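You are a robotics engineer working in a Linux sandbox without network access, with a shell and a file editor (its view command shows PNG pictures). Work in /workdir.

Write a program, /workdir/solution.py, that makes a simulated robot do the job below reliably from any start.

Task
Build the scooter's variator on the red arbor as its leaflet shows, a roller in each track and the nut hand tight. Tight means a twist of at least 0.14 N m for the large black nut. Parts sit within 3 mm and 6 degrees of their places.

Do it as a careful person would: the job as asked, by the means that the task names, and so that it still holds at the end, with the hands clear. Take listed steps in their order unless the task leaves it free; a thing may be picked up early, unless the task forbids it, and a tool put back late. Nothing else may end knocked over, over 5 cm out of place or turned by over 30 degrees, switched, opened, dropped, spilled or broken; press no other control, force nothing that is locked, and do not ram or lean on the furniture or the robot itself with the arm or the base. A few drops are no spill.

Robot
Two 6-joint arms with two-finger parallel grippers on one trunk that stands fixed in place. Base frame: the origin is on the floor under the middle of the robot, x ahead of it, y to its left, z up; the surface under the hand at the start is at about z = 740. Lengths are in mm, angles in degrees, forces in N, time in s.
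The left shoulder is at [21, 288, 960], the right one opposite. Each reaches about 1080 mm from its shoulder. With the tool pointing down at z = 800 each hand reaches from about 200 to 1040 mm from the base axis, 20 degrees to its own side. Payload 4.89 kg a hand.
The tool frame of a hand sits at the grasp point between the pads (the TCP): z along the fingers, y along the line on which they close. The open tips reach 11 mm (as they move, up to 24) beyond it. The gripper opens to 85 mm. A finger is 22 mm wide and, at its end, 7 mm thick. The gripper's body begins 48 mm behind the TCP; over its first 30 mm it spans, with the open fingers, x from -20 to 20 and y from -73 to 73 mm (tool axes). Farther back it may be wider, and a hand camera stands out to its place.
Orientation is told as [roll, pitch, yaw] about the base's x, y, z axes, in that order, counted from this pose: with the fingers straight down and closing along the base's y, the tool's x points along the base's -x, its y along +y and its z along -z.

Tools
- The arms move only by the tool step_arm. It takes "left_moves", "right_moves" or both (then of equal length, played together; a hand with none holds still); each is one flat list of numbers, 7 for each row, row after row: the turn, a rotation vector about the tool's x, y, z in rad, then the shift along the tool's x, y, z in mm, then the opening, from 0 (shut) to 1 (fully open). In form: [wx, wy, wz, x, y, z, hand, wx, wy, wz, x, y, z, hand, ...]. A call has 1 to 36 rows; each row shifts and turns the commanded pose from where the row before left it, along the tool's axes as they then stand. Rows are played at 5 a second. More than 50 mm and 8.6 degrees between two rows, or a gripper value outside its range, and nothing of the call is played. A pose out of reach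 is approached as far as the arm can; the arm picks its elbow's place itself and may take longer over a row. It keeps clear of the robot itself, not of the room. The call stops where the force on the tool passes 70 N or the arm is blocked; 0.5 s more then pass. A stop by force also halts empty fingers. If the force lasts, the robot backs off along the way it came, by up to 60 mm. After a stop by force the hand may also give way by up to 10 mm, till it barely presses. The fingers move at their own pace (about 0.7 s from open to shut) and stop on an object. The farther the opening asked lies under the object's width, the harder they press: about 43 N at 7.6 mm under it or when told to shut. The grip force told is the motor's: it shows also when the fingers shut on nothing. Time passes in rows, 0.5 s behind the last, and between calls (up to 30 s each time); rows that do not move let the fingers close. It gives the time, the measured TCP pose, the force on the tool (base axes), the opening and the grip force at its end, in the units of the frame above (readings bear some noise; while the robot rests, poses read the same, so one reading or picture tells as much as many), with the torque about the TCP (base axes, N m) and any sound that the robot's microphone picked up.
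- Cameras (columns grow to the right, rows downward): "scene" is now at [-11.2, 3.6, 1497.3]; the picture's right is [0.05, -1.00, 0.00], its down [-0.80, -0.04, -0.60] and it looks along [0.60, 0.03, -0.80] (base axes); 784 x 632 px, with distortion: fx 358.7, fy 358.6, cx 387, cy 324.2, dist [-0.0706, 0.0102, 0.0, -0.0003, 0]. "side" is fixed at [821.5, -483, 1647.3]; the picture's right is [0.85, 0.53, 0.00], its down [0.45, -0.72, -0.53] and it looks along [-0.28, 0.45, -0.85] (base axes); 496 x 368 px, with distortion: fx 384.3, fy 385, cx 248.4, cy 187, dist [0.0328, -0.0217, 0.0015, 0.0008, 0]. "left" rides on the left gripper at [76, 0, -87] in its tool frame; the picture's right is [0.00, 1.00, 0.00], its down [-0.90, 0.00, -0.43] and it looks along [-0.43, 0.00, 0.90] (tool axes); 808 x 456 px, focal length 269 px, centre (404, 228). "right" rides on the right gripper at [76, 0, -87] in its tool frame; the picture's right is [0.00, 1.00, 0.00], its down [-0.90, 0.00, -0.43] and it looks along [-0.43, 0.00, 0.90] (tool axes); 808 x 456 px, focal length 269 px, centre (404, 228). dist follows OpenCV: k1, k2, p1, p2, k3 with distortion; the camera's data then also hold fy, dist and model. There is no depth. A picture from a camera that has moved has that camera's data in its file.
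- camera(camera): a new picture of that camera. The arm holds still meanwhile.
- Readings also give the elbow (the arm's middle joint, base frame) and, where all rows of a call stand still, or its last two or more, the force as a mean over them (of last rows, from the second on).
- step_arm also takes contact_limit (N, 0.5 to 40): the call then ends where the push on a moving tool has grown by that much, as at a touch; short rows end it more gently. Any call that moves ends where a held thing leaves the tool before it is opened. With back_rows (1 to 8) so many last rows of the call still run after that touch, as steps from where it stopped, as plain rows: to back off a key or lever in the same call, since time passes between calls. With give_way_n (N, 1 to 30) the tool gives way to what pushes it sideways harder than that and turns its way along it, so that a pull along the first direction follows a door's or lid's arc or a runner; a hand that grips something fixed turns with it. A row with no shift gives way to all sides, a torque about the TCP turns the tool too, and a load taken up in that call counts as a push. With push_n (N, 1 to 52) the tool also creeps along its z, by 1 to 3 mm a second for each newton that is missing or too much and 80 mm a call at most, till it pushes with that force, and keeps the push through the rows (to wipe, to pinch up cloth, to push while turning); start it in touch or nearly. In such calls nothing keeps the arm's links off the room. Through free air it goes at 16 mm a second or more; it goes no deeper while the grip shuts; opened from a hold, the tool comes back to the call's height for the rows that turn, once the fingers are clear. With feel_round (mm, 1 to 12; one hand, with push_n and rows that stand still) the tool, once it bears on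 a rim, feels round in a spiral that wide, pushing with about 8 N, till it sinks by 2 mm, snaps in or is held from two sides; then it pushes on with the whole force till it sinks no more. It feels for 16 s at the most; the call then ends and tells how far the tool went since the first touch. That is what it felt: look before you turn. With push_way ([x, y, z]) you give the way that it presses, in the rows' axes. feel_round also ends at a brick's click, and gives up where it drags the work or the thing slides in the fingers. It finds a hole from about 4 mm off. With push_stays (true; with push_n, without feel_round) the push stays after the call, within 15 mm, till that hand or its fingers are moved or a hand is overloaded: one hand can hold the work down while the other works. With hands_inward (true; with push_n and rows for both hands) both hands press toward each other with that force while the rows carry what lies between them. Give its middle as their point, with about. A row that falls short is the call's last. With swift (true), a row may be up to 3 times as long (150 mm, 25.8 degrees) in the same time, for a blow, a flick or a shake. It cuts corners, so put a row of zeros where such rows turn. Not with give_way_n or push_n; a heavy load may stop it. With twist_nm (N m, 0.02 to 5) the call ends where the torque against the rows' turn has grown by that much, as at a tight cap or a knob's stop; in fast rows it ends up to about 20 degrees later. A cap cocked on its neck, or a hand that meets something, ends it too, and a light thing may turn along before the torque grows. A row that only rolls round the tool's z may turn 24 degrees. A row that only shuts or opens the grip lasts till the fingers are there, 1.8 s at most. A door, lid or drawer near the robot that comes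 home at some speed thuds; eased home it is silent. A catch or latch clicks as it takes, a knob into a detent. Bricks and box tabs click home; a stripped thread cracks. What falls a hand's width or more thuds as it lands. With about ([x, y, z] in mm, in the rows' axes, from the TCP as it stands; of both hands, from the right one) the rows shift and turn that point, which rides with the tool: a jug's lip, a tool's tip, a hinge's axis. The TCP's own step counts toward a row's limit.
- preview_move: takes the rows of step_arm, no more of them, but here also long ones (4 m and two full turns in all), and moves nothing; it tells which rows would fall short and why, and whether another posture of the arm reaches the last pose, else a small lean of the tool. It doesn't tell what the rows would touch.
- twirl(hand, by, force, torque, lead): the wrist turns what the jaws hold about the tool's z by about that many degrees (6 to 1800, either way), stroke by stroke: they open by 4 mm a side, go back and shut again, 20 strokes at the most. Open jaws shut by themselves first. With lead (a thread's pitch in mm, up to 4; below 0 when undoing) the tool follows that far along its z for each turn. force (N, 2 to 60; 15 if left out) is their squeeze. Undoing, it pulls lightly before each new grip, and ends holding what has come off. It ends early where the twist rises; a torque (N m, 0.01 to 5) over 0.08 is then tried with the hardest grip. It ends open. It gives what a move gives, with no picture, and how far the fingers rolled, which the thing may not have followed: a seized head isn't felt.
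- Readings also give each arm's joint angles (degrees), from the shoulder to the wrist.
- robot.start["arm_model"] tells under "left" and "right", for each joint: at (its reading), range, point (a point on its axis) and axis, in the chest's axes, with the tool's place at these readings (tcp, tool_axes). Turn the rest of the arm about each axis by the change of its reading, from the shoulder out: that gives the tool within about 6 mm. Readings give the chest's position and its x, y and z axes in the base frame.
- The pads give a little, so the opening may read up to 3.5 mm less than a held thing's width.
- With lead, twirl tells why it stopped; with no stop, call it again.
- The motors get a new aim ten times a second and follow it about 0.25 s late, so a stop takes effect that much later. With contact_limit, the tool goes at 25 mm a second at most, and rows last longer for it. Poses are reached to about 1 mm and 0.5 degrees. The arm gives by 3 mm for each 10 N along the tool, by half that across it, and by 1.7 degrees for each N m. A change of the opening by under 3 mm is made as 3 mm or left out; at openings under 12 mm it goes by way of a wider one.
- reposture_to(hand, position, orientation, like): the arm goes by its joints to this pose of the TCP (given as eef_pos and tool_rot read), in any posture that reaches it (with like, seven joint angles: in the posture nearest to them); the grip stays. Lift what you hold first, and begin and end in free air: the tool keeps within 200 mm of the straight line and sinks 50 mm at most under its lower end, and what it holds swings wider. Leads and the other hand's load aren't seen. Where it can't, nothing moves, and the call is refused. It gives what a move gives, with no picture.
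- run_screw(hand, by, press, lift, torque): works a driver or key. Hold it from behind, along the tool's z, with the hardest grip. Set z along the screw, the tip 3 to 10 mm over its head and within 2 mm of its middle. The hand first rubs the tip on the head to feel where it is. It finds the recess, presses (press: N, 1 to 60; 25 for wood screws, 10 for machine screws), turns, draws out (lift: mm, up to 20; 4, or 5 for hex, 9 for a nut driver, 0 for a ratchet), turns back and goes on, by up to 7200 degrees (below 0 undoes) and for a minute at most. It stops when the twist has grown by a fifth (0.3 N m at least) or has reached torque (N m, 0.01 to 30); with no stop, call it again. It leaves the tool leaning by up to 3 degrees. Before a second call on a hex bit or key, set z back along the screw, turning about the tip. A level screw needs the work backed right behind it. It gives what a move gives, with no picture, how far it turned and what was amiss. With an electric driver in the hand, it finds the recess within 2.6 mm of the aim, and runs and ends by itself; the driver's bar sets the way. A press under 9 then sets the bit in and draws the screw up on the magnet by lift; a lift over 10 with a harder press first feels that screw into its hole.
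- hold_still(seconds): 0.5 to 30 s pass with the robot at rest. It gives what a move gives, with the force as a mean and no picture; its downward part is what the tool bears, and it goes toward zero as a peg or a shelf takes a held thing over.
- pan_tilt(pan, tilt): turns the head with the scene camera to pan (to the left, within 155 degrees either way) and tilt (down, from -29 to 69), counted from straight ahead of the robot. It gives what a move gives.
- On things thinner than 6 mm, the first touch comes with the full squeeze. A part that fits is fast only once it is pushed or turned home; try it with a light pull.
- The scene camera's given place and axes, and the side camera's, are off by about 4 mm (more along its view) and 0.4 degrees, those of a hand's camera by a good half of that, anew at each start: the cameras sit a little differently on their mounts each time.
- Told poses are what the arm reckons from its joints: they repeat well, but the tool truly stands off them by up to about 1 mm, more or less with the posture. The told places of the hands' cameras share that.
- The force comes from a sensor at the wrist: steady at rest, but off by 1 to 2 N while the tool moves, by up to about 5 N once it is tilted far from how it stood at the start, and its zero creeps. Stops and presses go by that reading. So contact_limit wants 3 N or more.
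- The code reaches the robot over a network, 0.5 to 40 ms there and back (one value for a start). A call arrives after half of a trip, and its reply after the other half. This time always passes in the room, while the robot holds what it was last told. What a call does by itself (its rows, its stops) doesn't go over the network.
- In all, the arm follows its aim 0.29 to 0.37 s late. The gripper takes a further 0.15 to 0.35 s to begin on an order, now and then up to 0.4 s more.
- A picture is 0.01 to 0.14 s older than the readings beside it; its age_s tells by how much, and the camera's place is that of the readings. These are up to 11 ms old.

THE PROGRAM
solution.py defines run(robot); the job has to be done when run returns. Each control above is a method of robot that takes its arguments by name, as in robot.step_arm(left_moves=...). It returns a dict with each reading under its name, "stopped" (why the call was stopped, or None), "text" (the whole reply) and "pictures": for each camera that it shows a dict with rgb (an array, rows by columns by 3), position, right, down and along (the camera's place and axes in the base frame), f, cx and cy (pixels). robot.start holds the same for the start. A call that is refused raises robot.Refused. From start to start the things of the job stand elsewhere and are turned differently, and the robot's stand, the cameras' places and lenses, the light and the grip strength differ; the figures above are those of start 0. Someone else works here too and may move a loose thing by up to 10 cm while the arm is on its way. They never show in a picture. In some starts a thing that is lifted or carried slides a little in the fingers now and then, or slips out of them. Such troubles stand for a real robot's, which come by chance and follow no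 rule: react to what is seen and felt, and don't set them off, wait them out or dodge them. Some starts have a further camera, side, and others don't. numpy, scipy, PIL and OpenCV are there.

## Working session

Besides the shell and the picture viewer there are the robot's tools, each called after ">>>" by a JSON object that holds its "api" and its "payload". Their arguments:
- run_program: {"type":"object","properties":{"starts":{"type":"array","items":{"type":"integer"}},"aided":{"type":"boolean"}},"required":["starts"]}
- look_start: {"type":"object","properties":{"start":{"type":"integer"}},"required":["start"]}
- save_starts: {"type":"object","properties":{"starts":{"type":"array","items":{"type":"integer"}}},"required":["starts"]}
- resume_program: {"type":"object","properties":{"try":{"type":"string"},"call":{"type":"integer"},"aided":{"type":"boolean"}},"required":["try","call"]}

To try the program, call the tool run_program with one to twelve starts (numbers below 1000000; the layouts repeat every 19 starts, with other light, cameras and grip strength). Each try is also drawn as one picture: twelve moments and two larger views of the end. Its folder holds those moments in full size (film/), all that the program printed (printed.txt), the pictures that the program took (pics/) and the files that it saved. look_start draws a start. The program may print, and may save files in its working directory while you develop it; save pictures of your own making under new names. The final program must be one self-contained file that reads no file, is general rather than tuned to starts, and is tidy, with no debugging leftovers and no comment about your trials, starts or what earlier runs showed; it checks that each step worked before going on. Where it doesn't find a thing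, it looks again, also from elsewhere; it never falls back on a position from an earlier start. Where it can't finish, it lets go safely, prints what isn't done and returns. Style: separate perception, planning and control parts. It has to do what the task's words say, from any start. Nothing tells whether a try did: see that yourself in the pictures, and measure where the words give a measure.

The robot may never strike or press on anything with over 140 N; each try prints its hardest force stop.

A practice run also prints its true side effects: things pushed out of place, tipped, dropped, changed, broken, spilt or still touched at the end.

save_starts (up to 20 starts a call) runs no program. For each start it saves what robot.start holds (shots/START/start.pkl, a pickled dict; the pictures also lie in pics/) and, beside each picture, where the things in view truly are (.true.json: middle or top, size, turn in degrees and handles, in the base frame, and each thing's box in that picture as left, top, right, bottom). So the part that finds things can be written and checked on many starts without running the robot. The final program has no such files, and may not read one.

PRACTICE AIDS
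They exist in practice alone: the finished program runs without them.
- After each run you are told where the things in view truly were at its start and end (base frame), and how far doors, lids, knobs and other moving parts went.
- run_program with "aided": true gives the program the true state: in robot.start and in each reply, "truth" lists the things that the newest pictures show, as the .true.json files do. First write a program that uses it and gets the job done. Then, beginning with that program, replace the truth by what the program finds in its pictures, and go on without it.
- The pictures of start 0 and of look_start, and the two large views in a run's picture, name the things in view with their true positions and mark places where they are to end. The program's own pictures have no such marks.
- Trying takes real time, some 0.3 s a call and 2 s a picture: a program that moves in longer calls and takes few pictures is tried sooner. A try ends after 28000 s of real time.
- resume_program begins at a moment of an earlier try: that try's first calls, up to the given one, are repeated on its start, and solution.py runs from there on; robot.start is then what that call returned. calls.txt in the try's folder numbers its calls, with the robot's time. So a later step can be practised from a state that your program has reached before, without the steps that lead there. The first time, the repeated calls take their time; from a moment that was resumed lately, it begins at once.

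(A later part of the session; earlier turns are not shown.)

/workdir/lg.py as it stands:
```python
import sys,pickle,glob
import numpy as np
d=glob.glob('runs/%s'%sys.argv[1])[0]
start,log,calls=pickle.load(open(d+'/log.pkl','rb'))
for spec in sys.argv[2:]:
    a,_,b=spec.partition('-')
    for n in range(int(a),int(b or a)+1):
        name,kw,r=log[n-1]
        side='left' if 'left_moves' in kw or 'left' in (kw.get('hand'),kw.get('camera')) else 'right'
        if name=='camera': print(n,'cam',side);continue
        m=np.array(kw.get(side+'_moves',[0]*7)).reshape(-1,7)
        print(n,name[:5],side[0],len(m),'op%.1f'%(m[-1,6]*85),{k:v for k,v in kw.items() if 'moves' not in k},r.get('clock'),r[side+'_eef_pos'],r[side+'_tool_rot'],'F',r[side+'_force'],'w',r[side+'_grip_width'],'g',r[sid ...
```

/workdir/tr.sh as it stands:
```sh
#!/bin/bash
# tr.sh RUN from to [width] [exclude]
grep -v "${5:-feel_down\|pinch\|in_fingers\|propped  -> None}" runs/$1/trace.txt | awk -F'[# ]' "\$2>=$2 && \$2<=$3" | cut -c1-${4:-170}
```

```bash
cd /workdir && cat src/d_survey.py; cat t38.py; cat x_shim.py
```

```text
# =============================================================================
# Perception: the table from high above
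# =============================================================================

HUES = {ROLLER: (1.1, -0.48), SHIM: (-0.2, 0.1), WASHER: (0.05, -0.1),
        SLIDE: (0.33, -0.13), SLEEVE: (0.33, -0.13), NUT: (0.33, -0.13)}


def tint_of(view):
    """How much bluer, redder and lighter than the table top each pixel is; notes the table's hue."""
    red, green, blue = np.moveaxis(np.log(cv2.GaussianBlur(view.rgb, (0, 0), 0.7) + 8), -1, 0)
    tint = np.dstack([blue - red, red - green, green])
    near = (view.from_above(~view.hidden, TABLE) > 0.99) & (np.linalg.norm(MAP - view.place[:2], axis=-1) < 350)
    seen = view.from_above(tint, TABLE)[near]
    wood = np.percentile(seen, 25, axis=0)
    for _ in range(3):
        wood = np.median(seen[np.abs(seen[:, 0] - wood[0]) < 0.1], axis=0)
    view.wood_hue = float(wood[0])
    return (tint - wood).astype(np.float32)


def peaks(values, least, spacing):
    """The places of a map's local maxima, highest first."""
    tops = (values >= widened(values, spacing)) & (values > least)
    found = []
    for place in MAP[tops][np.argsort(-values[tops])]:
        if all(apart(place, other) > spacing for other in found):
            found.append(place)
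    return found


def footprint(things):
    return np.any([thing.relief > 0 for thing in things], axis=0)


def tall_bodies(thing):
    """Cylinders round the parts of a thing that hide the table behind them."""
    if thing.shape is ARBOR:
        cylinders = [(22, 10, 38), (12, 10, 147)]
    elif thing.shape in (FACE, CUP):
        cylinders = [(60, 0, thing.shape.height - 6)]
    else:
        cylinders = []
    return [np.vstack([circle(r, z, 8)[:, :3] for z in heights]) + thing.point(0, 0, 0) for r, *heights in cylinders]


@dataclass(eq=False)
class Spot:
    """A place that stands out in the survey: its hue, and how clearly it is a thing of its own."""
    place: np.ndarray
    hue: np.ndarray
    merit: float

    def hue_gap(self, shape):
        """How unlike a shape's hue this one is; a roller on its end looks as grey as the steel parts."""
        gap = float(np.linalg.norm(self.hue - HUES[shape]))
        return min(gap, self.hue_gap(NUT) + 0.25) if shape is ROLLER else gap


class Survey:
    """What pictures from high above tell: where the table is bare, and where things lie."""

    def __init__(self, views):
        self.views = views
        self.tints = [tint_of(view) for view in views]
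        self.bare = np.zeros(MAP_SIZE, bool)
        for view, tint in zip(views, self.tints):
            wood = (np.abs(tint) < [0.17, 0.12, 1.2]).all(axis=2) & ~view.hidden
            wood = cv2.morphologyEx(wood.astype(np.uint8), cv2.MORPH_OPEN, np.ones((13, 13), np.uint8))
            self.bare |= view.from_above(wood, TABLE + 5) > 0.99
        patches, _ = ndimage.label(self.bare)
        self.bare = patches == np.bincount(patches[self.bare]).argmax()
        self.border = cv2.convexHull(MAP[self.bare].astype(np.float32))[:, 0]
        self.table = enclosed(self.border)
        self.bulk = cv2.GaussianBlur(depth_within(self.table & ~self.bare), (0, 0), 1.5)
        self.tint = self.mosaic()

    def mosaic(self, bodies=()):
        """The tints on the map, each cell from the nearest view in which no body hides it."""
        total, weights = 0.0, 1e-30
        for view, tint in zip(self.views, self.tints):
            seen = view.from_above(~(view.hidden | view.shadow(bodies)), TABLE + 10) > 0.99
            weight = seen * (1 + (np.linalg.norm(MAP - view.place[:2], axis=-1) / 380) ** 2) ** -14
            total = total + weight[..., None] * view.from_above(tint, TABLE + 10)
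            weights = weights + weight
        return (total / weights[..., None]).astype(np.float32)

    def views_of(self, place, count=4):
        point = np.array([place[0], place[1], TABLE])
        return sorted((v for v in self.views if v.shows(v.pixels(point))), key=lambda v: apart(v.place, place))[:count]

    def table_edges(self):
        """Points along the table's edges, anticlockwise and with their tangents, as far as the pictures show them."""
        seen = np.any([view.from_above(~view.hidden, TABLE) > 0.99 for view in self.views], axis=0)
        edges = loop(cv2.approxPolyDP(self.border, 10, True)[:, 0], TABLE, 10)
        return edges[depth_within(np.pad(seen[1:-1, 1:-1], 1))[cells(edges)] > 30]

    def arbor(self):
        """The arbor, known by its red square, or None."""
        red = cv2.morphologyEx((self.tint[..., 1] > 0.22).astype(np.uint8), cv2.MORPH_CLOSE, np.ones((9, 9), np.uint8))
        fits = []
        for border in cv2.findContours(red, cv2.RETR_EXTERNAL, cv2.CHAIN_APPROX_SIMPLE)[0]:
            middle, sides, _ = cv2.minAreaRect(border)
            if 110 < CELL * min(sides) and CELL * max(sides) < 170:
                place = MAP_CORNER + CELL * np.array(middle[::-1])
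                fits.append(located(ARBOR, self.views_of(place), place, TABLE, 14))
        return best_of(fits, 0.3)

    def board(self):
        """The roller board, known by its two rows of blue rollers, or None."""
        blue = np.clip(self.tint[..., 0], 0, 1)
        dots = np.clip(cv2.GaussianBlur(blue, (0, 0), 2.5) - cv2.GaussianBlur(blue, (0, 0), 8), 0, None)
        yaws = np.arange(-32, 33, 2.0)
        match = np.array([sum(ndimage.shift(dots, -(turn("z", yaw) @ bed)[:2] / CELL, order=0) for bed in BEDS)
                          for yaw in yaws])
        fits = []
        for place in filter(self.views_of, peaks(match.max(axis=0), 1.5, 20)[:3]):
            rest = Rest(turn("z", yaws[match.argmax(axis=0)[cells(place)]] - 3), BOARD.height / 2, 6)
            fits.append(located(BOARD, self.views_of(place), place, TABLE, 12, [rest]))
        return best_of([thing.on_table() for thing in fits], 0.5)

    def large_parts(self, shapes, known):
        """The fits of large shapes that lie flat on the table, apart from the known things."""
        fits = []
        for place in peaks(self.bulk, 14, 30):
            size = self.bulk[cells(place)]
            if all(apart(place, thing.place) > 30 for thing in known):
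                fits.append(best_of([located(shape, self.views_of(place), place, TABLE, 16, keep=2)
                                     for shape in shapes if 0.45 < size / shape.radius < 1.3], 0))
        return [thing.on_table() for thing in fits if thing]

    def fallen_part(self, shape, known, near):
        """The best fit of a large part that has come down near a place, where it may lean on other things."""
        feet = np.array([near[0], near[1], TABLE]) + shift_grid(120, 2.5, (0, 6, 12))
        covers = [thing for thing in known if thing.shape in (ARBOR, FACE, CUP)]
        for thing in covers:
            feet = feet[np.linalg.norm((feet - thing.place)[:, :2], axis=1) > 30]
        return askew(shape, self.views_of(near), feet, covers)

    def clutter(self, known):
        """A height map of what else stands on the table, such as the leaflets, which may hide its border."""
        explained = depth_within(~footprint(known)) < 10
        unknown = ~self.bare & ~explained
        beside_bulk = depth_within(depth_within(self.table & unknown) < 25) < 150
        depth = depth_within(unknown & (self.table | beside_bulk))
        return (depth > 3) * (TABLE + np.minimum(4 * depth, 270))

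    def small_spots(self, known):
        """The spots where something small stands out from what it lies on."""
        flats = [thing for thing in known if thing.shape in (ARBOR, BOARD, PLATE, GEAR) and thing.foot < TABLE + 20]
        tint = self.mosaic([body for thing in known for body in tall_bodies(thing)])
        contrast, ground = tint.copy(), np.zeros(MAP_SIZE, np.float32)
        for thing in flats:
            contrast[thing.relief > 0] -= np.median(tint[thing.relief > 0], axis=0)
            ground = np.maximum(ground, thing.relief)
        contrast = np.clip(contrast * [80, 130, 40] + 128, 0, 255).astype(np.uint8)
        oddness = np.linalg.norm(contrast - cv2.medianBlur(contrast, 25).astype(np.float32), axis=-1) / 8
        clutter = self.clutter(known)
        bulky = depth_within(clutter < TABLE + 100) < 30
        even = ((widened(ground, 4) + widened(-ground, 4) < 3) & (depth_within(self.table) > 10) & ~bulky)
        even = even.astype(np.float32)
        oddness = (cv2.GaussianBlur(np.minimum(oddness, 4) * even, (0, 0), 2.5)
                   / np.maximum(cv2.GaussianBlur(even, (0, 0), 2.5), 0.7))
        hue = cv2.GaussianBlur(tint, (0, 0), 2)[..., :2]
        crowding = cv2.GaussianBlur((clutter > 0).astype(np.float32), (0, 0), 12)
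        return [Spot(place, hue[cells(place)], oddness[cells(place)] - 4 * crowding[cells(place)])
                for place in peaks(oddness, 1.0, 10)
                if all(apart(place, thing.place) > 14 for thing in known if thing.shape is not BOARD)]


# =============================================================================
# Perception: a close look at a part
# =============================================================================

def has_its_hue(thing, views):
    """Whether a thing has its colour: a roller round its brass core, the plate also over the rollers."""
    low, high, percentile = {ROLLER: (0.65, 9, 75), SHIM: (-9, 0.2, 50), WASHER: (-9, 0.4, 50),
                             PLATE: (0.0, 0.95, 90)}.get(thing.shape, (0.0, 0.8, 50))
    return low < hue_of(thing, views, percentile) < high


def stands_out(thing, views):
    """Whether a thing's shape in the pictures is clearly bluer than what is round it."""
    inside, outside = [np.zeros(1)], [np.zeros(1)]
    for view in views:
        shadow, hues = view.shadow([thing.edges]), cv2.GaussianBlur(view.hues, (0, 0), 1)
        core, border = ndimage.minimum_filter(shadow, 5), ndimage.maximum_filter(shadow, 13) & ~shadow
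        inside.append(hues[core & ~view.hidden])
        outside.append(hues[border & ~view.hidden])
    return np.percentile(np.concatenate(inside), 25) > np.percentile(np.concatenate(outside), 75) + 0.12


def sunk_in(thing, other):
    return other.shape.holds(other.local(thing.edges + 2.5 * UP)).mean() > 0.3


def convincing(fits, views, covers, favourite=None):
    """The fit that the pictures bear out best and that leaves the fewest edges over, if any is good enough."""
    merits = {}
    for thing in fits:
        share = explained(thing, views, covers)
        if thing.shape is SLIDE and share > 0.7 or thing is favourite and stands_out(thing, views):
            least = 0.38
        else:
            least = 0.6 if thing.shape.height < 4 and thing.lean > 40 else 0.47
        if thing.support > least and has_its_hue(thing, views) and not any(sunk_in(thing, other) for other in covers):
            merits[thing] = thing.support + share + 0.12 * (thing is favourite)
    return max(merits, key=merits.get, default=None)


def recognised(shapes, views, near, levels, covers, radius=12, former=None):
    """The one of the shapes that lies near a place on one of the levels, or as it formerly did; or None."""
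    fits = [located(shape, views, near, level, radius, covers=covers) for shape, level in product(shapes, levels)]
    resting, fits = best_of([t for t in fits if has_its_hue(t, views)], 0.25), []
    if resting:
        tilted = resting
        for _ in range(3):
            tilted = refined(tilted, views, [2.5, 2.5, 2.5, 8, 8, 0 if tilted.shape.round else 8],
                             tilted.axes, covers, reaches=(4, 3, 2, 1.5, 1.5))
        fits += [resting, tilted]
    if former and not any(t.support > 0.55 for t in fits):
        fits.append(tumbled(former, views, 6, 15, 18, covers))
    return convincing(fits, views, covers, resting if max(levels) < TABLE + 30 else None)


def propped(shapes, views, near, levels, covers):
    """The one of the small shapes that lies near a place in any attitude, or None."""
    guesses = [Thing(shape, np.array([near[0], near[1], np.mean(levels) + 9])) for shape in shapes if shape in HUES]
    most_lean = {SLIDE: 180, SHIM: 45, WASHER: 45}
    return convincing([tumbled(t, views, 9, most_lean.get(t.shape, 90), 0 if t.shape.round else t.shape.rests[0].period / 2,
                               covers) for t in guesses], views, covers)


def in_fingers(thing, view, twist):
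    """Where a thing has come to be between fingers that have closed on it, twisted against its flats."""
    frame = tool_axes(view.pose)
    thing = thing.moved(np.array([*frame[:, 1] * -thing.seen_from(view.pose).place[1], 0, 0, twist]))
    span = 16 if thing.shape in (CUP, PLATE) else 0
    return sought(thing, [view], np.outer(np.arange(-1.5, 1.6, 0.5), frame[:, 0]), spins(span),
                  [0.8, 0.8, 0.15, 0.2, 0.2, span / 5])


def still_in_fingers(thing, view, first_view):
    """Where a carried thing is now: as it was, unless the picture has changed so as to show that it has slid."""
    if len(thing.outline(view)) < 30:
        return thing
    frame = tool_axes(view.pose)
    steady = refined(thing, [view], [0.3, 0.3, 0.3, 0.1, 0.1, 0.1], frame, reaches=(1.5, 1.5))
    sinks = np.outer(np.arange(-9, 1.1, 0.5), frame[2])
    shifts = (sinks[:, None] + np.outer(np.arange(-2, 2.1, 0.5), [1, 0, 0])).reshape(-1, 3)
    swing = 0 if thing.shape.round and abs(thing.axes[:, 2] @ frame[:, 1]) > 0.9 else 24
    slid = sought(thing, [view], shifts, spins(swing, [0, 1, 0], 3), [1, 0.5, 1.5, 0.1, swing / 6, 0.1], frame)
    margins = {steady: 0.0, slid: 0.12}
    if thing.shape is PLATE:
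        margins[sought(thing, [view], shift_grid(0.6, 0.6), spins(24), [0.5, 0.5, 0.3, 0.1, 0.1, 3], frame)] = 0.04
    at_first = {t: rated(t.seen_from(view.pose).carried_to(first_view.pose), [first_view]).support for t in margins}
    return max(margins, key=lambda t: t.support - margins[t] - max(at_first[t] - at_first[steady], 0))


def is_on_stack(thing, stack, views):
    """Whether a fit is a part indeed, rather than the edges of what lies under it."""
    others = [other for other in stack.things if other.shape is not thing.shape]
    return (thing.support > 0.42 and has_its_hue(thing, views)
            and (thing.shape in (ROLLER, SHIM) or thing.support > shown_through(thing, others, views) + 0.05))


def read_stack(stack, shape, views, side):
    """Notes which seats of a kind of part are taken; gives the parts that are at a seat but not in it."""
    arbor = stack.arbors[side]
    if shape in (ROLLER, SLIDE):
        carrier = CUP if shape is ROLLER else PLATE
        stack.parts[carrier] = [sought(stack.parts[carrier][0], views, shift_grid(2.5, 0.5), spins(60),
                                       [0.7, 0.7, 0.3, 0.2, 0.2, 3], covers=[arbor, *stack.parts[shape]], keep=6)]
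    stack.parts[shape], astray = [], []
    for seat in stack.seats(shape, side):
        if shape is ROLLER:
            along = np.outer(np.arange(-4, 10, 0.6), heading(seat.yaw) + 0.3 * UP)
            thing = sought(seat, views, (along[:, None] + shift_grid(1.2, 0.6)).reshape(-1, 3), spins(6, step=3),
                           [1.5, 1.5, 1.5, 2, 0, 3], turn("z", seat.yaw), [arbor, *stack.parts[CUP]])
        elif shape is SLIDE:
            thing = sought(seat, views, shift_grid(3.6, 0.6), spins(4, step=4), [1.5, 1.5, 1.5, 3, 3, 3],
                           covers=[arbor, *stack.parts[PLATE]])
        else:
            heights = np.arange(-2, ARBOR.height - LEAFLET[shape].foot + 2, 0.7)
            turns = spins(shape.rests[0].period / 2, step=2)
            thing = sought(seat, views, shift_grid(1.2, 0.6, heights), turns, [1, 1, 1, 2, 2, 3], covers=[arbor], keep=6)
        if is_on_stack(thing, stack, views):
            seated = abs(thing.place[2] - seat.place[2]) < 2.5 and thing.lean < 8
            (stack.parts[shape] if seated else astray).append(thing)
    return astray


def caught_on_post(stack, shape, views):
    """A large part that hangs on the arbor's post short of its seat, or None."""
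    seat = stack.seats(shape, "left")[0]
    feet = seat.point(0, 0, 0) + shift_grid(12, 1.5, np.arange(-12, ARBOR.height - LEAFLET[shape].foot + 3, 3))
    thing = askew(shape, views, feet, [stack.arbor])
    return thing if thing.place[2] > seat.place[2] + 6 and is_on_stack(thing, stack, views) else None


def bluest_point(points, views):
    """That one of the points which lies deepest within blue patches, in all views but one."""
    shares = []
    for view in views:
        blue = ndimage.binary_fill_holes(cv2.GaussianBlur(view.hues, (0, 0), 1) > 0.75).astype(np.float32)
        shares.append(ndimage.map_coordinates(cv2.GaussianBlur(blue, (0, 0), 7), view.pixels(points).T[::-1], order=1))
    return points[np.sort(shares, axis=0)[1:].sum(axis=0).argmax()]


def stray_on_stack(stack, shape, views, side):
    """A small part that has fallen on the stack and lies anywhere on it, or None."""
    base = stack.arbors[side].point(0, 0, 0)
    covers = [thing for thing in stack.things if thing.shape not in (FACE, SHIM, SLEEVE)]
    levels = [thing.foot + top for flat, top in ((PLATE, 2.5), (GEAR, 10)) for thing in stack.parts[flat]]
    fits = [recognised([shape], views, base, levels, covers, radius=46)] if levels else []
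    if shape is ROLLER:
        points = base + shift_grid(50, 2, np.arange(90, 116, 2))
        for roller in stack.parts[ROLLER]:
            points = points[np.linalg.norm(points - roller.place, axis=1) > 15]
        fits = [tumbled(Thing(ROLLER, bluest_point(points, views)), views, 7, 90, 0, covers)]
    elif shape in (SHIM, GEAR, WASHER):
        heights = np.arange(45, 72, 2.5) if shape is SHIM else np.arange(102, 116, 2.5)
        fits.append(askew(shape, views, base + shift_grid(50, 1.3, heights), covers))
    elif shape is SLIDE:
        fits += [tumbled(replace(seat, place=seat.place + 7 * UP), views, 10, 60, 36, covers)
                 for seat in stack.free_seats(SLIDE, side)]
    return best_of([t for t in fits if t and is_on_stack(t, stack, views) and not stack.has(t)], 0.44)
from rl import *
import time
ims=[]
for r in ('027_start106','027_start105','027_start101','028_start111'):
    R=Run(r);n,a,kw,res=next(R.each('Survey'))
    S=Survey(a[0]);ar=S.arbor();bo=S.board();known=[ar,bo]
    fits=S.large_parts(LARGE,known)
    known+=[best_of([t for t in fits if t.shape is s],0.28) for s in LARGE]
    for n,a,kw,res in R.each('recognised'):
        if n>165: break
        if res and res.shape in HUES and all(apart(res.place,t.place)>10 for t in known): known.append(res)
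    cl=S.clutter(known);known[2]=Thing(FACE,ar.point(0,0,36+16.8))
    ter=Terrain([t for t in known if t.shape is not SHIM],cl);arms=[Arm(R.start,s) for s in SIDES]
    im=np.clip(S.tint[...,2:]*80+128,0,255).repeat(3,2).astype(np.uint8)
    im[cl>0,2]=255;im[footprint(known),1]=200
    px=lambda p:tuple(int(v) for v in cells(p)[::-1])
    te=S.table_edges()
    for e in te: cv2.line(im,px(e),px(e[:3]+10*np.cross(e[3:],UP)),(255,0,0))
    for p in(bo.point(82,135,1),bo.point(20,126,1),bo.point(100,95,11),bo.point(40,60,11),bo.point(160,0,1)):
        t=Thing(SHIM,p);ob=p[2]>745;e=carried(BOARD_EDGES,bo.axes,bo.point(0,0,0)) if ob else te
        t0=time.time();f=sliding_way(t,arms,ter,enclosed(e) if ob else S.table,e)
        if not f: print(r,p,'NONE');continue
        c=[p,*f[0],f[1]]
        st=[easiest_stroke(arms,ter,make_pose([*u[:2],v[2]+25.6]),make_pose([*v[:2],v[2]+25.6]),ANY_YAW,0) for u,v in zip(c,c[1:])]
        print(r,p.round(),[s and (s[0][0],round(s[1][3])) for s in st],round(time.time()-t0,1))
        for u,v in zip(c,c[1:]): cv2.line(im,px(u),px(v),(0,255,255));cv2.circle(im,px(u),3,(0,0,0))
    ims.append(im)
cv2.imwrite('tmp/a.png',np.vstack([np.hstack(ims[:2]),np.hstack(ims[2:])]))

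import pickle
class Rb:
    def __init__(s,r):
        s.r=r;s.start={**pickle.load(open('/workdir/tmp/l111.pkl','rb'))[0],**r.start}
    def __getattr__(s,n): return getattr(s.r,n)
def run(robot):
    robot=Rb(robot);hand=Hand(robot,'right');out=open('res.txt','w')
    def truth():
        t=[t for t in robot.camera(camera='right')['truth'] if 'shim' in t['name']][0];return np.array(t['centre'],float),t['yaw'],t['tilt']
    def go(goal,step=30,**o):
        w=straight(hand.aim,goal,step)
        for k in range(0,len(w),36): s=hand.play(w[k:k+36],**o)
        return s
    st=lambda:'z%.1f F%.1f w%.1f g%.1f'%(hand.pose[2],hand.reply['right_force'][2],hand.width,hand.reply['right_grip_force'])
    L=pickle.load(open('/workdir/tmp/l111.pkl','rb'))[2]
    v=[c for c in L if c[1]=='recognised'][-1][2][1][0];hand.mount,hand.wood_hue=v[5],v[6]
    def see(c):
        vs=[]
        for yaw in(-90,0,150):
            hand.opening=85;go(make_pose([c[0],c[1],820],yaw));vs.append(hand.look())
        return vs
    c,_,_=truth();vs=see(c)
    board=refined(Thing(BOARD,np.array([651.,-263,752.5]),turn('z',0.7)),vs,[2,2,.5,0,0,1]);print(board.place,board.yaw,board.support,file=out)
    n=board.axes[:,0]
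    for d,yaw0,spin in((5,0,15),(5,0,15),(3.5,0,15),(3.5,0,15),(3.5,0,15),(2,0,15),(2,0,15),(2,0,15),(1,0,15),(0.01,0,15),(-1,0,0),(-2,0,0)):
        c,yaw,tilt=truth()
        if c[2]<750: break
        s=located(SHIM,see(c),c,750,6)
        goal=make_pose([*s.place[:2],752+23.6],0);to=board.point(123.5-d,60,10)
        hand.opening=0;go(shifted(goal,15*UP));hand.set_fingers(0)
        go(shifted(goal,-6*UP),1.5,contact_limit=3);hand.play([shifted(hand.aim,-2*UP)]);r=[]
        go(make_pose([*to[:2],hand.aim[2]],spin),6)
        go(shifted(hand.aim,20*UP),5)
        s=located(SHIM,see(to),to,750,8);dd=123.5-board.local(s.place)[0]
        r.append('d %.1f miss %s %s'%(dd,(s.place-to).round(1),truth()))
        if s.support>.55:
            goal=make_pose(s.place+n*(dd+11.8)+UP*(23.5-4.5),board.yaw)
            for more in range(6):
                hand.opening=40;go(shifted(goal,11*UP));hand.line_up(shifted(goal,8*UP))
                go(goal,1.5,contact_limit=3)
                if hand.pose[2]<goal[2]+1.3: break
                goal=shifted(goal,n*0.6)
            r.append('clear %.1f '%(board.local(hand.pose[:3])[0]-123.5)+st())
            hand.set_fingers(23);r.append(st())
            r.append(go(shifted(goal,15*UP),8)[:18]+st());c2=truth();r.append(str(c2))
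            if c2[0][2]>756:
                go(shifted(hand.aim,[0,60,20]));go(shifted(hand.aim,[0,-60,-20]));r.append('UP '+st()+str(truth()))
                go(shifted(goal,-n*12+15*UP));go(shifted(goal,-n*12+4*UP),4)
            hand.set_fingers(45);go(shifted(hand.aim,30*UP))
        print(d,' | '.join(r),file=out,flush=True)
```

```bash
cd /workdir && cat runs/030*/res.txt runs/031*/res.txt runs/029*/res.txt | cut -c1-330; grep -n "BOARD" src/c_shapes.py; python3 -c "
import cv2,numpy as np,glob
ims=[cv2.resize(cv2.imread(f'shots/{k}/pics/000_scene.png'),(523,421)) for k in (0,1,2,6,11,16)]
cv2.imwrite('tmp/a.png',np.vstack([np.hstack(ims[:3]),np.hstack(ims[3:])]))"
```

```text
[ 650.20601757 -263.08167573  752.16117891] 0.6097389555088691 0.5933023735810113
8 z776.0 F3.9 w0.0 g14.3 | z776.1 F3.5 w0.0 g14.2[0.6, 3.1, 3.5] | d 8.0 miss [-0.   0.9  0.7] (array([ 765., -201.,  751.]), -32.0, 180) | z772.5 F0.5 w40.3 g0.0 | z773.8 F3.6 w22.4 g0.2 | z784.5 F-0.1 w22.7 g0.1 | (array([ 762., -200.,  751.]), -33.0, 180)
6.5 z776.0 F4.5 w0.0 g14.2 | z776.0 F4.8 w0.0 g13.7[-1.3, 2.2, 4.8] | d 6.9 miss [-0.5  0.3  0.8] (array([ 767., -201.,  751.]), -33.0, 180) | z772.3 F0.3 w40.3 g0.0 | z773.8 F2.9 w23.5 g0.5 | z784.5 F-1.0 w23.2 g0.1 | (array([ 765., -202.,  751.]), -33.0, 180)
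5 z776.0 F3.8 w0.0 g13.9 | z775.9 F4.1 w0.0 g14.2[-0.1, 1.4, 4.1] | d 6.1 miss [-1.1  0.2  0.9] (array([ 767., -202.,  751.]), -33.0, 180) | z772.4 F0.4 w40.3 g0.1 | z774.0 F3.4 w22.4 g0.2 | z784.4 F-1.0 w22.7 g0.0 | (array([ 761., -201.,  751.]), -35.0, 180)
5 z775.7 F3.8 w0.0 g14.1 | z776.0 F2.7 w0.0 g13.8[-1.4, 2.2, 2.7] | d 6.5 miss [-1.5  0.8  1. ] (array([ 767., -201.,  751.]), -22.0, 180) | z772.4 F-0.1 w40.0 g0.1 | z773.9 F2.1 w23.2 g0.9 | z783.8 F-1.2 w22.7 g0.1 | (array([ 765., -201.,  751.]), -24.0, 180)
5 z776.0 F3.4 w0.0 g14.7 | z775.9 F3.5 w0.0 g14.0[-0.6, 0.6, 3.5] | d 5.8 miss [-0.8  0.1  0.7] (array([ 768., -202.,  751.]), -11.0, 180) | z772.3 F0.3 w40.3 g0.2 | z773.7 F4.3 w23.5 g0.1 | z784.5 F-1.0 w24.1 g0.0 | (array([ 762., -203.,  751.]), -8.0, 180)
3.5 z775.8 F3.3 w0.0 g13.8 | z775.9 F3.2 w0.0 g13.6[-1.4, 1.2, 3.2] | d 4.8 miss [-1.3 -0.   0.7] (array([ 769., -202.,  751.]), -8.0, 180) | z772.4 F-0.6 w40.0 g0.0 | z773.7 F2.9 w22.7 g0.2 | z783.9 F-1.9 w22.7 g0.0 | (array([ 757., -209.,  751.]), 45.0, 180)
3.5 z775.8 F3.5 w0.0 g13.8 | z776.0 F4.2 w0.0 g14.1[-1.3, 0.0, 4.2] | d 4.8 miss [-1.3 -1.   0.9] (array([ 769., -203.,  751.]), 59.0, 180) | z772.6 F0.3 w40.0 g0.1 | z773.8 F2.8 w22.7 g0.0 | z784.7 F-1.9 w22.7 g0.1 | (array([ 762., -203.,  751.]), 51.0, 180)
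3.5 z776.0 F3.4 w0.0 g14.3 | z775.9 F3.6 w0.0 g14.2[-1.0, 1.0, 3.6] | d 5.0 miss [-1.5 -0.7  0.7] (array([ 769., -203.,  751.]), 65.0, 180) | z772.4 F-0.2 w40.0 g0.3 | z773.8 F2.5 w23.5 g0.8 | z784.1 F-1.0 w22.7 g0.0 | (array([ 765., -204.,  751.]), 54.0, 180)
2 z775.9 F3.7 w0.0 g14.4 | z775.7 F3.8 w0.0 g13.8[-0.8, 0.9, 3.8] | d 2.5 miss [-0.5 -0.2  0.8] (array([ 771., -202.,  751.]), 54.0, 180) | z772.4 F0.1 w40.3 g0.2 | z775.8 F-0.1 w22.7 g0.1 | z784.3 F-1.0 w22.7 g0.0 | (array([ 770., -202.,  751.]), 51.0, 180)
2 z775.8 F3.5 w0.0 g14.3 | z775.8 F3.1 w0.0 g14.2[1.0, 1.5, 3.1] | d 2.1 miss [-0.1 -0.   0.6] (array([ 771., -202.,  751.]), 63.0, 180) | z772.4 F0.5 w40.0 g0.3 | z776.1 F0.4 w22.7 g0.1 | z784.2 F-0.5 w22.7 g0.0 | (array([ 771., -201.,  751.]), 63.0, 180)
-4 z775.8 F4.1 w0.0 g13.9 | z775.9 F5.5 w0.0 g14.6[-1.6, 2.0, 5.5] | d -13.6 miss [ 9.6 -0.   1.6] (array([ 794., -202.,  741.]), 67.0, 180)
[ 652.53180014 -262.98836144  751.92655142] 0.6534228645367807 0.792199721418622
5 d 6.0 miss [-1.   2.6  1. ] (array([ 770., -199.,  751.]), -18.0, 180) | clear 11.9 z769.8 F0.3 w39.5 g0.0 | z769.8 F0.4 w22.7 g0.0 | z784.3 F-0.2 w22.7 g0.0 | (array([ 766., -198.,  751.]), -6.0, 180)
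5 d 5.6 miss [-0.6  0.7  1. ] (array([ 770., -201.,  751.]), 8.0, 180) | clear 11.8 z769.6 F0.4 w40.3 g0.1 | z769.6 F0.3 w23.2 g0.1 | z784.8 F-0.8 w23.2 g0.0 | (array([ 766., -201.,  751.]), -4.0, 180)
3.5 d 4.3 miss [-0.8  0.1  0.8] (array([ 772., -201.,  751.]), 10.0, 180) | clear 11.9 z769.6 F0.1 w40.0 g0.2 | z769.7 F0.2 w23.5 g0.1 | z784.5 F-0.6 w23.5 g0.0 | (array([ 764., -202.,  751.]), -5.0, 180)
3.5 d 4.8 miss [-1.3  0.5  1.1] (array([ 771., -201.,  751.]), 9.0, 180) | clear 12.5 z769.9 F-0.5 w40.0 g0.1 | z769.9 F-0.7 w22.7 g0.0 | z784.4 F-1.1 w22.7 g0.0 | (array([ 763., -201.,  751.]), -18.0, 180)
3.5 d 5.1 miss [-1.6  0.4  1.1] (array([ 771., -201.,  751.]), -5.0, 180) | clear 11.8 z770.1 F-1.2 w40.0 g0.0 | z770.2 F-0.9 w22.7 g0.2 | z784.4 F-1.4 w23.2 g0.0 | (array([ 762., -202.,  751.]), 24.0, 180)
2 d 3.9 miss [-1.9 -0.1  1.1] (array([ 772., -202.,  751.]), 37.0, 180) | clear 11.8 z769.4 F-0.9 w40.0 g0.1 | z769.4 F-0.8 w22.7 g0.1 | z784.9 F-1.3 w22.7 g0.2 | (array([ 763., -201.,  751.]), 46.0, 180)
2 d 3.1 miss [-1.1  0.8  1.1] (array([ 773., -201.,  751.]), 59.0, 180) | clear 12.1 z769.5 F-0.5 w40.3 g0.2 | z769.5 F-0.6 w24.1 g0.6 | z784.6 F-1.1 w23.2 g0.0 | (array([ 768., -201.,  751.]), 45.0, 180)
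2 d 2.3 miss [-0.3  0.2  1.1] (array([ 774., -201.,  751.]), 59.0, 180) | clear 12.4 z770.1 F-0.2 w39.5 g0.0 | z770.2 F2.8 w28.8 g18.7 | z784.6 F-1.7 w28.8 g18.3 | (array([ 773., -202.,  765.]), 59.0, 180) | UP z784.3 F-1.0 w28.8 g18.4(array([ 773., -202.,  765.]), 59.0, 180)
1 d 3.4 miss [-2.4  0.8  0.9] (array([ 773., -201.,  751.]), 5.0, 180) | clear 11.8 z770.1 F0.4 w40.0 g0.1 | z770.1 F0.0 w23.2 g0.4 | z784.5 F-1.1 w23.2 g0.1 | (array([ 766., -200.,  751.]), -4.0, 180)
0.01 d 1.8 miss [-1.8  0.3  1.2] (array([ 774., -201.,  751.]), 9.0, 180) | clear 12.6 z770.0 F0.0 w40.0 g0.1 | z770.1 F-0.3 w23.5 g1.1 | z784.3 F-0.5 w23.2 g0.1 | (array([ 768., -202.,  751.]), -1.0, 180)
-1 d 0.4 miss [-1.4  0.2  0.9] (array([ 775., -201.,  751.]), -1.0, 180) | clear 12.2 z769.4 F-0.1 w40.0 g0.1 | z769.3 F0.0 w22.7 g0.0 | z784.4 F-0.6 w22.7 g0.1 | (array([ 762., -202.,  751.]), 25.0, 180)
-2 d 1.1 miss [-3.1  0.2  1.3] (array([ 775., -201.,  751.]), 25.0, 180) | clear 12.8 z769.6 F-0.1 w40.0 g0.0 | z769.6 F0.0 w28.3 g18.1 | z784.8 F-0.7 w28.3 g17.9 | (array([ 775., -202.,  766.]), 24.0, 180) | UP z784.6 F-0.1 w28.3 g19.4(array([ 775., -202.,  766.]), 24.0, 180)
380 -436 0 198 every row is in reach
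350 -436 0 166 every row is in reach
320 -436 0 134 right hand would fall short: row 2 (row 2: the arm would meet the robot's body; short by 14.0 mm and 0.0 degrees; no clear posture reaches the last pose from he
290 -436 0 102 right hand would fall short: row 2 (row 2: the arm would meet the robot's body; short by 45.0 mm and 0.0 degrees; another posture of the arm reaches the last po
260 -436 0 72 right hand would fall short: row 2 (row 2: the arm would meet the robot's body; short by 71.0 mm and 0.0 degrees; another posture of the arm reaches the last po
380 -436 20 294 every row is in reach
350 -436 20 263 every row is in reach
320 -436 20 231 every row is in reach
290 -436 20 200 every row is in reach
260 -436 20 168 every row is in reach
380 -300 0 221 every row is in reach
350 -300 0 191 every row is in reach
320 -300 0 162 every row is in reach
290 -300 0 133 right hand would fall short: row 2 (row 2: the arm would meet the robot's body; short by 17.0 mm and 0.0 degrees; no clear posture reaches the last pose from he
260 -300 0 105 right hand would fall short: row 2 (row 2: the arm would meet the robot's body; short by 45.0 mm and 0.0 degrees; another posture of the arm reaches the last po
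380 -300 20 313 every row is in reach
350 -300 20 283 every row is in reach
320 -300 20 254 every row is in reach
290 -300 20 225 every row is in reach
260 -300 20 196 every row is in reach
22.5 0 30 z773.0 F0.5 w36.4 g0.1 | z773.7 F1.9 w30.5 g0.8 | z788.2 F-0.7 w30.5 g0.1 [0. 0. 0.]
22.5 0 29.5 z773.0 F0.2 w36.4 g0.0 | z773.5 F1.6 w29.7 g0.1 | z788.1 F-0.8 w29.7 g0.0 [0. 0. 0.]
22.5 0 29 z773.0 F0.4 w36.4 g0.1 | z773.7 F1.9 w29.7 g0.5 | z788.1 F-0.9 w29.7 g0.1 [0. 0. 0.]
22.5 0 28.5 z772.9 F0.3 w36.4 g0.2 | z773.5 F1.7 w28.8 g0.9 | z787.9 F-0.3 w28.3 g0.1 [0. 0. 0.]
22.5 0 28 z773.0 F0.6 w36.4 g0.1 | z773.5 F2.1 w28.8 g0.5 | z787.9 F-0.5 w28.3 g0.1 [0. 0. 0.]
22.5 0 27.3 z772.8 F0.1 w36.4 g0.1 | z773.6 F2.4 w28.0 g1.2 | z788.4 F0.0 w27.7 g0.1 [0. 0. 0.]
22.5 2 30 z772.9 F4.5 w36.4 g0.1 | z773.5 F5.8 w29.1 g2.0 | z787.6 F-0.6 w28.3 g0.1 [0. 0. 0.]
22.5 2 29.5 z772.8 F4.8 w36.4 g0.0 | z773.6 F6.2 w28.0 g3.7 | z787.6 F-0.2 w30.0 g0.0 [ 0. -1.  0.]
22.5 2 29 z773.0 F4.6 w36.4 g0.1 | z773.6 F5.1 w29.1 g0.0 | z788.1 F-0.9 w29.1 g0.0 [0. 0. 0.]
22.5 2 28.5 z772.7 F4.3 w36.4 g0.0 | z773.5 F6.1 w28.0 g3.8 | z787.7 F-1.3 w29.1 g0.0 [0. 0. 0.]
22.5 2 28 z772.8 F4.0 w36.4 g0.0 | z773.7 F5.3 w28.3 g0.1 | z787.8 F-1.0 w28.3 g0.0 [0. 0. 0.]
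22.5 2 27.3 z772.7 F4.3 w36.4 g0.1 | z773.9 F6.5 w28.0 g3.6 | z787.8 F-0.9 w26.3 g0.1 [0. 0. 0.]
0 1 32 z772.8 F3.1 w36.4 g0.0 | z773.2 F4.6 w32.8 g0.0 | z788.5 F-0.8 w32.8 g0.0 [0. 0. 0.]
0 1 31.5 z772.9 F2.4 w36.1 g0.0 | z773.3 F3.8 w30.5 g4.3 | z788.0 F-0.6 w32.5 g0.1 [-1.  0.  0.]
0 1 31 z772.9 F2.4 w36.4 g0.0 | z773.3 F3.3 w30.5 g3.9 | z788.5 F-0.8 w31.1 g0.0 [0. 0. 0.]
0 1 30.5 z772.8 F2.4 w36.4 g0.1 | z774.4 F5.6 w28.8 g4.0 | stopped in row 7 (z781.3 F-0.6 w30.5 g0.0 [0. 0. 0.]
0 1 30 z772.8 F2.6 w36.4 g0.1 | z773.4 F3.9 w30.5 g4.2 | z788.5 F-1.2 w28.3 g0.0 [0. 0. 0.]
128:BOARD_EDGES = loop(oblong(123.5, 109.5), 10, step=6)
138:BOARD = Shape(
```

View /workdir/tmp/a.png

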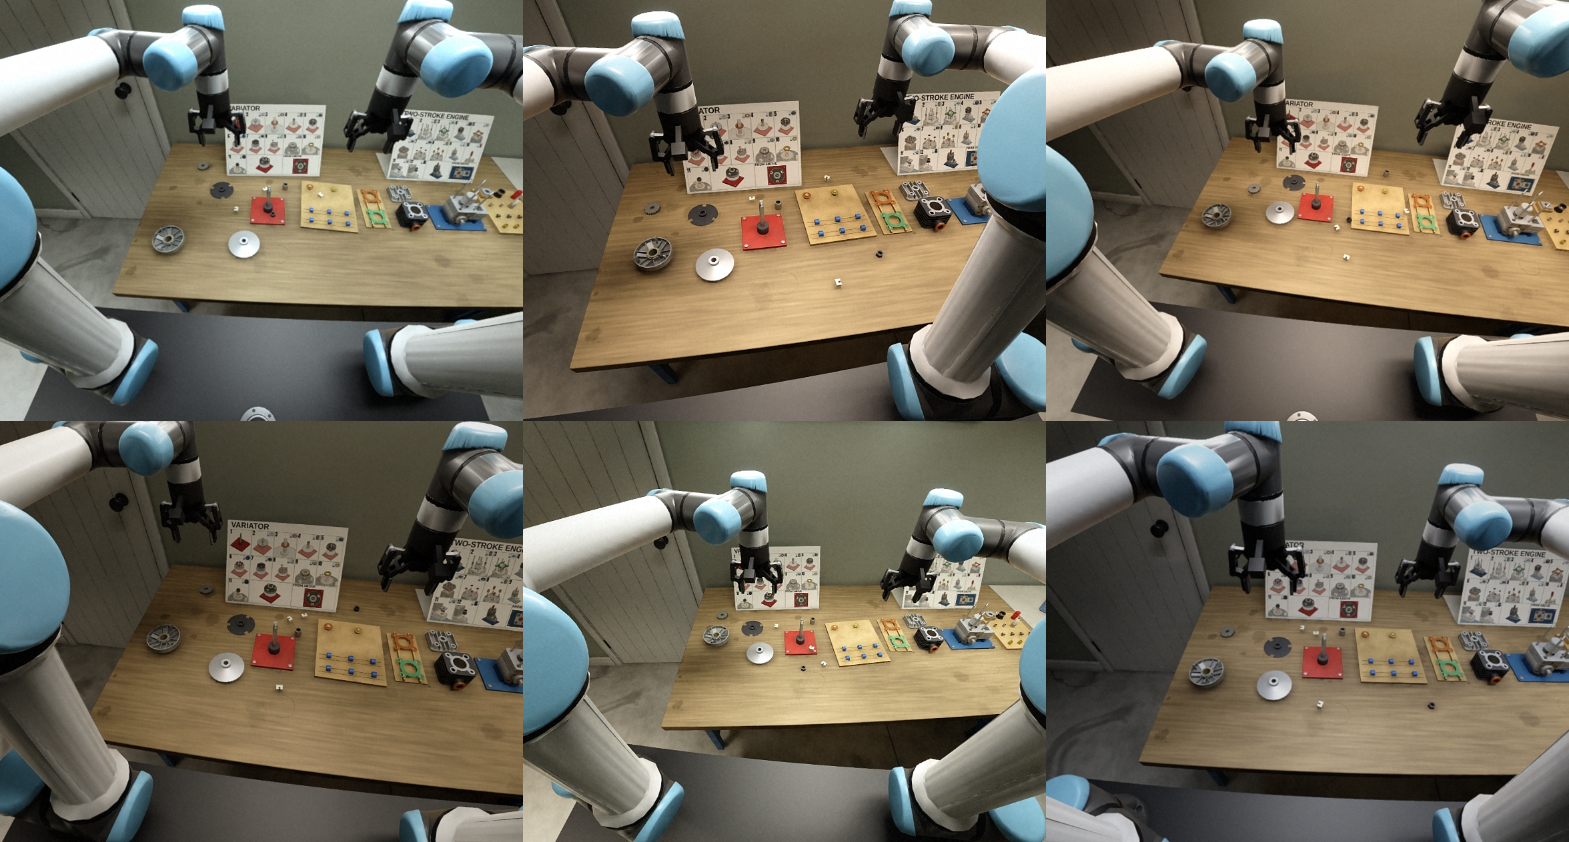

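```bash
cd /workdir && ./tr.sh 032_start101 314 640 200 zzzz | grep -v "feel_down \[757"; python3 lg.py 032_start101 358-364 442-448 507-513 | cut -c1-220
```

```text
#314   examine [[644.7, -63.9, 740.3]] -> <shim [644.6, -64.1, 740.8] y-2.1 l0.0 s0.74 ~pper shim[0.6, -0.1, -0.2] y-80 t0> 
#314   sliding_way  -> [[[665.7, -63.9, 740.0] [665.7, 14.6, 740.0] [758.5, 26.0, 740.0] [762.6, 265.0, 740.0] [762.6, 504.0, 740.0]] [762.6, 536.0, 740.0] [0.0, 1.0, -0.0]] 
#314 slide [<shim [644.6, -64.1, 740.8] y-157.4 l0.0 s0.74 ~pper shim[0.6, -0.1, -0.2] y-80 t0> [665.7, -63.9, 740.0]]
#318   feel_down [760.6] -> 5.2 [644.8, -64.2, 765.8, 20.0, 0.0, -0.1] F[-0.7, 0.2, 0.1] w0.0
#327   examine [[665.7, -63.9, 740.8]] -> <shim [661.8, -63.7, 740.4] y-2.3 l0.0 s0.73 ~pper shim[0.8, -0.7, -0.6] y-80 t0> 
#327 slide [<shim [661.8, -63.7, 740.4] y-59.0 l0.0 s0.73 ~pper shim[0.8, -0.7, -0.6] y-80 t0> [665.7, 14.6, 740.0]]
#330   feel_down [760.6] -> 5.3 [662.0, -63.9, 765.9, 10.1, -0.1, -0.2] F[-1.2, 0.1, 1.7] w0.0
#340   examine [[665.7, 14.6, 740.4]] -> <shim [666.7, 5.5, 740.7] y-2.7 l0.1 s0.70 ~pper shim[0.7, -0.5, -0.3] y-80 t0> 
#340 slide [<shim [666.7, 5.5, 740.7] y57.3 l0.1 s0.70 ~pper shim[0.7, -0.5, -0.3] y-80 t0> [758.5, 26.0, 740.0]]
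#344   feel_down [760.6] -> 5.1 [667.5, 5.6, 765.7, 10.0, 0.0, -0.2] F[-0.3, 0.7, 0.7] w0.0
#354   examine [[758.5, 26.0, 740.7]] -> <shim [751.5, 24.1, 740.8] y-1.6 l0.0 s0.81 ~pper shim[0.5, -0.9, -0.2] y-78 t0> 
#354 slide [<shim [751.5, 24.1, 740.8] y39.1 l0.0 s0.81 ~pper shim[0.5, -0.9, -0.2] y-78 t0> [762.6, 265.0, 740.0]]
#360   feel_down [760.6] -> 5.0 [749.5, 23.3, 765.6, -10.5, 0.1, 0.1] F[-1.0, 1.3, 1.0] w0.0
#370   propped  -> None 
#370   examine [[762.6, 265.0, 740.8]] -> None 
#370 SETBACK the copper shim is not where it was
#370 survey_table []
#417   examine [[752.0, 146.0]] -> <shim [759.9, 138.6, 740.1] y3.0 l0.0 s0.80 ~pper shim[0.9, -0.4, -0.9] y-77 t0> 
#427   examine [[759.9, 138.6, 740.1]] -> <shim [759.1, 139.4, 740.6] y2.2 l0.0 s0.77 ~pper shim[0.1, 0.4, -0.4] y-77 t0> 
#427   sliding_way  -> [[[757.3, 262.7, 740.0] [757.3, 500.2, 740.0]] [757.9, 532.2, 740.0] [0.0, 1.0, -0.0]] 
#427 slide [<shim [759.1, 139.4, 740.6] y-62.0 l0.0 s0.77 ~pper shim[0.1, 0.4, -0.4] y-77 t0> [757.3, 262.7, 740.0]]
#431   feel_down [760.6] -> 5.1 [758.5, 139.1, 765.7, -10.2, -0.1, 0.1] F[-0.7, 0.2, 0.5] w0.0
#441   examine [[757.3, 262.7, 740.6]] -> <shim [758.2, 255.2, 740.6] y-1.8 l0.0 s0.62 ~pper shim[0.2, 0.2, -0.4] y-79 t0> 
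#441 slide [<shim [758.2, 255.2, 740.6] y61.5 l0.0 s0.62 ~pper shim[0.2, 0.2, -0.4] y-79 t0> [757.3, 500.2, 740.0]]
#445   feel_down [760.6] -> 5.1 [757.4, 254.4, 765.7, 9.8, -0.2, 0.1] F[-1.3, 0.1, 0.8] w0.0
#454   propped  -> None 
#454   examine [[757.3, 500.2, 740.6]] -> None 
#454 SETBACK the copper shim is not where it was
#454 survey_table []
#501   examine [[754.0, 472.0]] -> <shim [760.0, 482.8, 740.9] y-2.9 l0.0 s0.57 ~pper shim[0.0, -0.2, -0.1] y-81 t0> 
#507   examine [[760.0, 482.8, 740.9]] -> <shim [760.1, 483.2, 740.7] y-2.7 l0.0 s0.56 ~pper shim[0.1, 0.2, -0.3] y-81 t0> 
#507   sliding_way  -> [[[761.5, 497.5, 740.0]] [762.2, 529.5, 740.0] [0.0, 1.0, -0.0]] 
#507 slide [<shim [760.1, 483.2, 740.7] y46.2 l0.0 s0.56 ~pper shim[0.1, 0.2, -0.3] y-81 t0> [761.5, 497.5, 740.0]]
#510   feel_down [760.6] -> 3.3 [759.8, 482.6, 763.9, 19.8, 0.0, 0.0] F[-0.9, 0.6, 0.2] w0.0
#519   propped  -> None 
#519   examine [[761.5, 497.5, 740.7]] -> None 
#519 SETBACK the copper shim is not where it was
#519 survey_table []
#566   examine [[670.0, 496.0]] -> <shim [661.3, 497.9, 741.3] y-4.3 l0.1 s0.62 ~pper shim[0.3, -0.1, 0.3] y-81 t0> 
#572   examine [[661.3, 497.9, 741.3]] -> <shim [661.5, 498.5, 740.3] y-4.8 l0.1 s0.63 ~pper shim[0.5, 0.5, -0.7] y-81 t0> 
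#572   sliding_way  -> [[[664.7, 503.9, 740.0]] [665.1, 535.9, 740.0] [0.0, 1.0, -0.0]] 
#572 slide [<shim [661.5, 498.5, 740.3] y28.1 l0.1 s0.63 ~pper shim[0.5, 0.5, -0.7] y-81 t0> [664.7, 503.9, 740.0]]
#575   feel_down [760.6] -> 5.2 [661.7, 498.0, 765.8, 19.8, -0.1, 0.1] F[-1.4, 0.5, -0.4] w0.0
#584   examine [[664.7, 503.9, 740.3]] -> <shim [664.5, 502.5, 740.9] y-2.4 l0.1 s0.59 ~pper shim[0.5, -0.5, -0.1] y-81 t0> 
#606   feel_for_edge  -> [left [665.2, 551.0, 759.3, 89.3, 0.0, 0.0]] 
#606 slide [<shim [664.5, 502.5, 740.9] y54.5 l0.1 s0.59 ~pper shim[0.5, -0.5, -0.1] y-81 t0> [665.1, 537.0, 740.0]]
#610   feel_down [760.6] -> 5.4 [664.5, 503.0, 766.0, 10.0, -0.2, -0.1] F[-2.1, -0.2, 0.7] w0.0
#619   examine [[665.1, 537.0, 740.9]] -> <shim [666.3, 535.2, 740.2] y3.3 l0.1 s0.71 ~pper shim[0.3, 0.2, -0.8] y-58 t0> 
#619 pick [{l [665.2, 551.0, 759.3, 89.3, 0.0] w29/40 c0.0 f0}]
#624   feel_down [759.3] -> -0.4 [664.5, 551.7, 758.9, 89.2, 0.0, 0.0] F[-1.5, 0.0, -0.1] w39.7
#625   pinch [28.6] -> False (28.6, 5.5, 0.0) w22.7 g0.1 F[-1.6, 0.1, -0.3]
#627 SETBACK the fingers did not get hold of the copper shim
#627 slide [<shim [666.3, 535.2, 740.2] y38.7 l0.1 s0.71 ~pper shim[0.3, 0.2, -0.8] y-58 t0> [665.1, 537.0, 740.0]]
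#630   feel_down [760.6] -> 5.3 [665.7, 535.6, 765.9, 9.9, 0.0, -0.1] F[-2.0, 0.6, 0.2] w0.0
#639   examine [[665.1, 537.0, 740.2]] -> <shim [666.0, 532.1, 740.6] y-2.0 l0.1 s0.69 ~pper shim[0.0, 0.1, -0.4] y-22 t0> 
#639 pick [{l [665.2, 551.0, 759.3, 89.3, 0.0] w29/40 c0.0 f0}]
358 step_ l 9 op0.0 {} 620.0 [749.2, 23.4, 780.8] [0.1, 0.1, -10.5] F [-1.0, 0.3, 1.1] w 0.0 g 25.2  
359 step_ l 3 op0.0 {} 621.3 [749.3, 23.5, 780.9] [0.1, 0.1, -10.5] F [-0.9, 0.5, 1.1] w 0.0 g 25.2  
360 step_ l 14 op0.0 {'contact_limit': 3} 624.5 [749.5, 23.3, 765.6] [0.1, 0.1, -10.5] F [-1.0, 1.3, 1.0] w 0.0 g 22.0 stopped in row 13 (left hand): the force on the tool changed by as much as was asked; the  
361 step_ l 36 op0.0 {'contact_limit': 20} 634.7 [761.6, 263.8, 764.3] [0.1, 0.1, -10.5] F [-0.6, 0.3, 0.4] w 0.0 g 25.2  
362 step_ l 2 op0.0 {} 635.8 [761.5, 263.8, 789.6] [0.1, 0.1, -10.5] F [-0.8, 0.5, -0.2] w 0.0 g 25.3  
363 step_ l 1 op0.0 {} 636.7 [761.6, 263.5, 806.8] [0.1, 0.1, -10.5] F [-1.1, 0.3, -0.7] w 0.0 g 25.0  
364 step_ l 2 op85.0 {} 637.7 [763.3, 263.5, 807.0] [0.1, 0.1, -15.4] F [-1.6, 0.3, -0.5] w 85.1 g 0.1  
442 step_ l 1 op85.0 {} 770.8 [756.8, 262.1, 823.2] [0.1, 0.0, 89.8] F [-0.5, 0.5, -0.5] w 84.8 g 0.0  
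443 step_ l 20 op0.0 {} 775.4 [757.5, 254.6, 781.3] [0.1, -0.2, 9.8] F [-0.7, -0.4, -0.2] w 0.0 g 26.0  
444 step_ l 3 op0.0 {} 776.6 [757.5, 254.6, 781.4] [0.1, -0.2, 9.8] F [-0.4, -0.2, 0.2] w 0.0 g 25.7  
445 step_ l 14 op0.0 {'contact_limit': 3} 779.8 [757.4, 254.4, 765.7] [0.1, -0.2, 9.8] F [-1.3, 0.1, 0.8] w 0.0 g 21.4 stopped in row 13 (left hand): the force on the tool changed by as much as was asked; the  
446 step_ l 36 op0.0 {'contact_limit': 20} 790.4 [757.3, 499.3, 765.6] [0.1, -0.2, 9.8] F [-2.0, -0.9, 3.6] w 0.0 g 25.7  
447 step_ l 2 op0.0 {} 791.5 [757.7, 499.5, 789.1] [0.1, -0.2, 9.8] F [-1.0, 0.4, -1.0] w 0.0 g 26.1  
448 step_ l 1 op0.0 {} 792.4 [757.3, 499.7, 806.7] [0.1, -0.2, 9.8] F [-1.6, 0.3, 0.1] w 0.0 g 26.1  
507 cam left
508 step_ l 7 op0.0 {} 865.0 [759.6, 482.7, 780.6] [0.0, 0.0, 19.9] F [-1.2, 0.4, -0.4] w 0.0 g 16.6  
509 step_ l 3 op0.0 {} 866.2 [759.5, 482.8, 780.7] [0.0, 0.0, 19.8] F [-1.5, 0.5, -0.1] w 0.0 g 16.9  
510 step_ l 14 op0.0 {'contact_limit': 3} 869.7 [759.8, 482.6, 763.9] [0.0, 0.0, 19.8] F [-0.9, 0.6, 0.2] w 0.0 g 16.3 stopped in row 14 (left hand): the force on the tool changed by as much as was asked; the  
511 step_ l 4 op0.0 {'contact_limit': 20} 871.1 [761.7, 495.9, 763.8] [-0.1, 0.0, 19.8] F [-2.3, -2.8, 4.0] w 0.0 g 16.8  
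512 step_ l 2 op0.0 {} 872.1 [761.1, 497.1, 786.4] [0.0, 0.0, 19.8] F [-1.0, 0.5, -1.0] w 0.0 g 17.1  
513 step_ l 1 op0.0 {} 873.0 [761.8, 497.0, 806.0] [0.0, 0.0, 19.8] F [-1.5, 0.4, -0.6] w 0.0 g 16.8  
```

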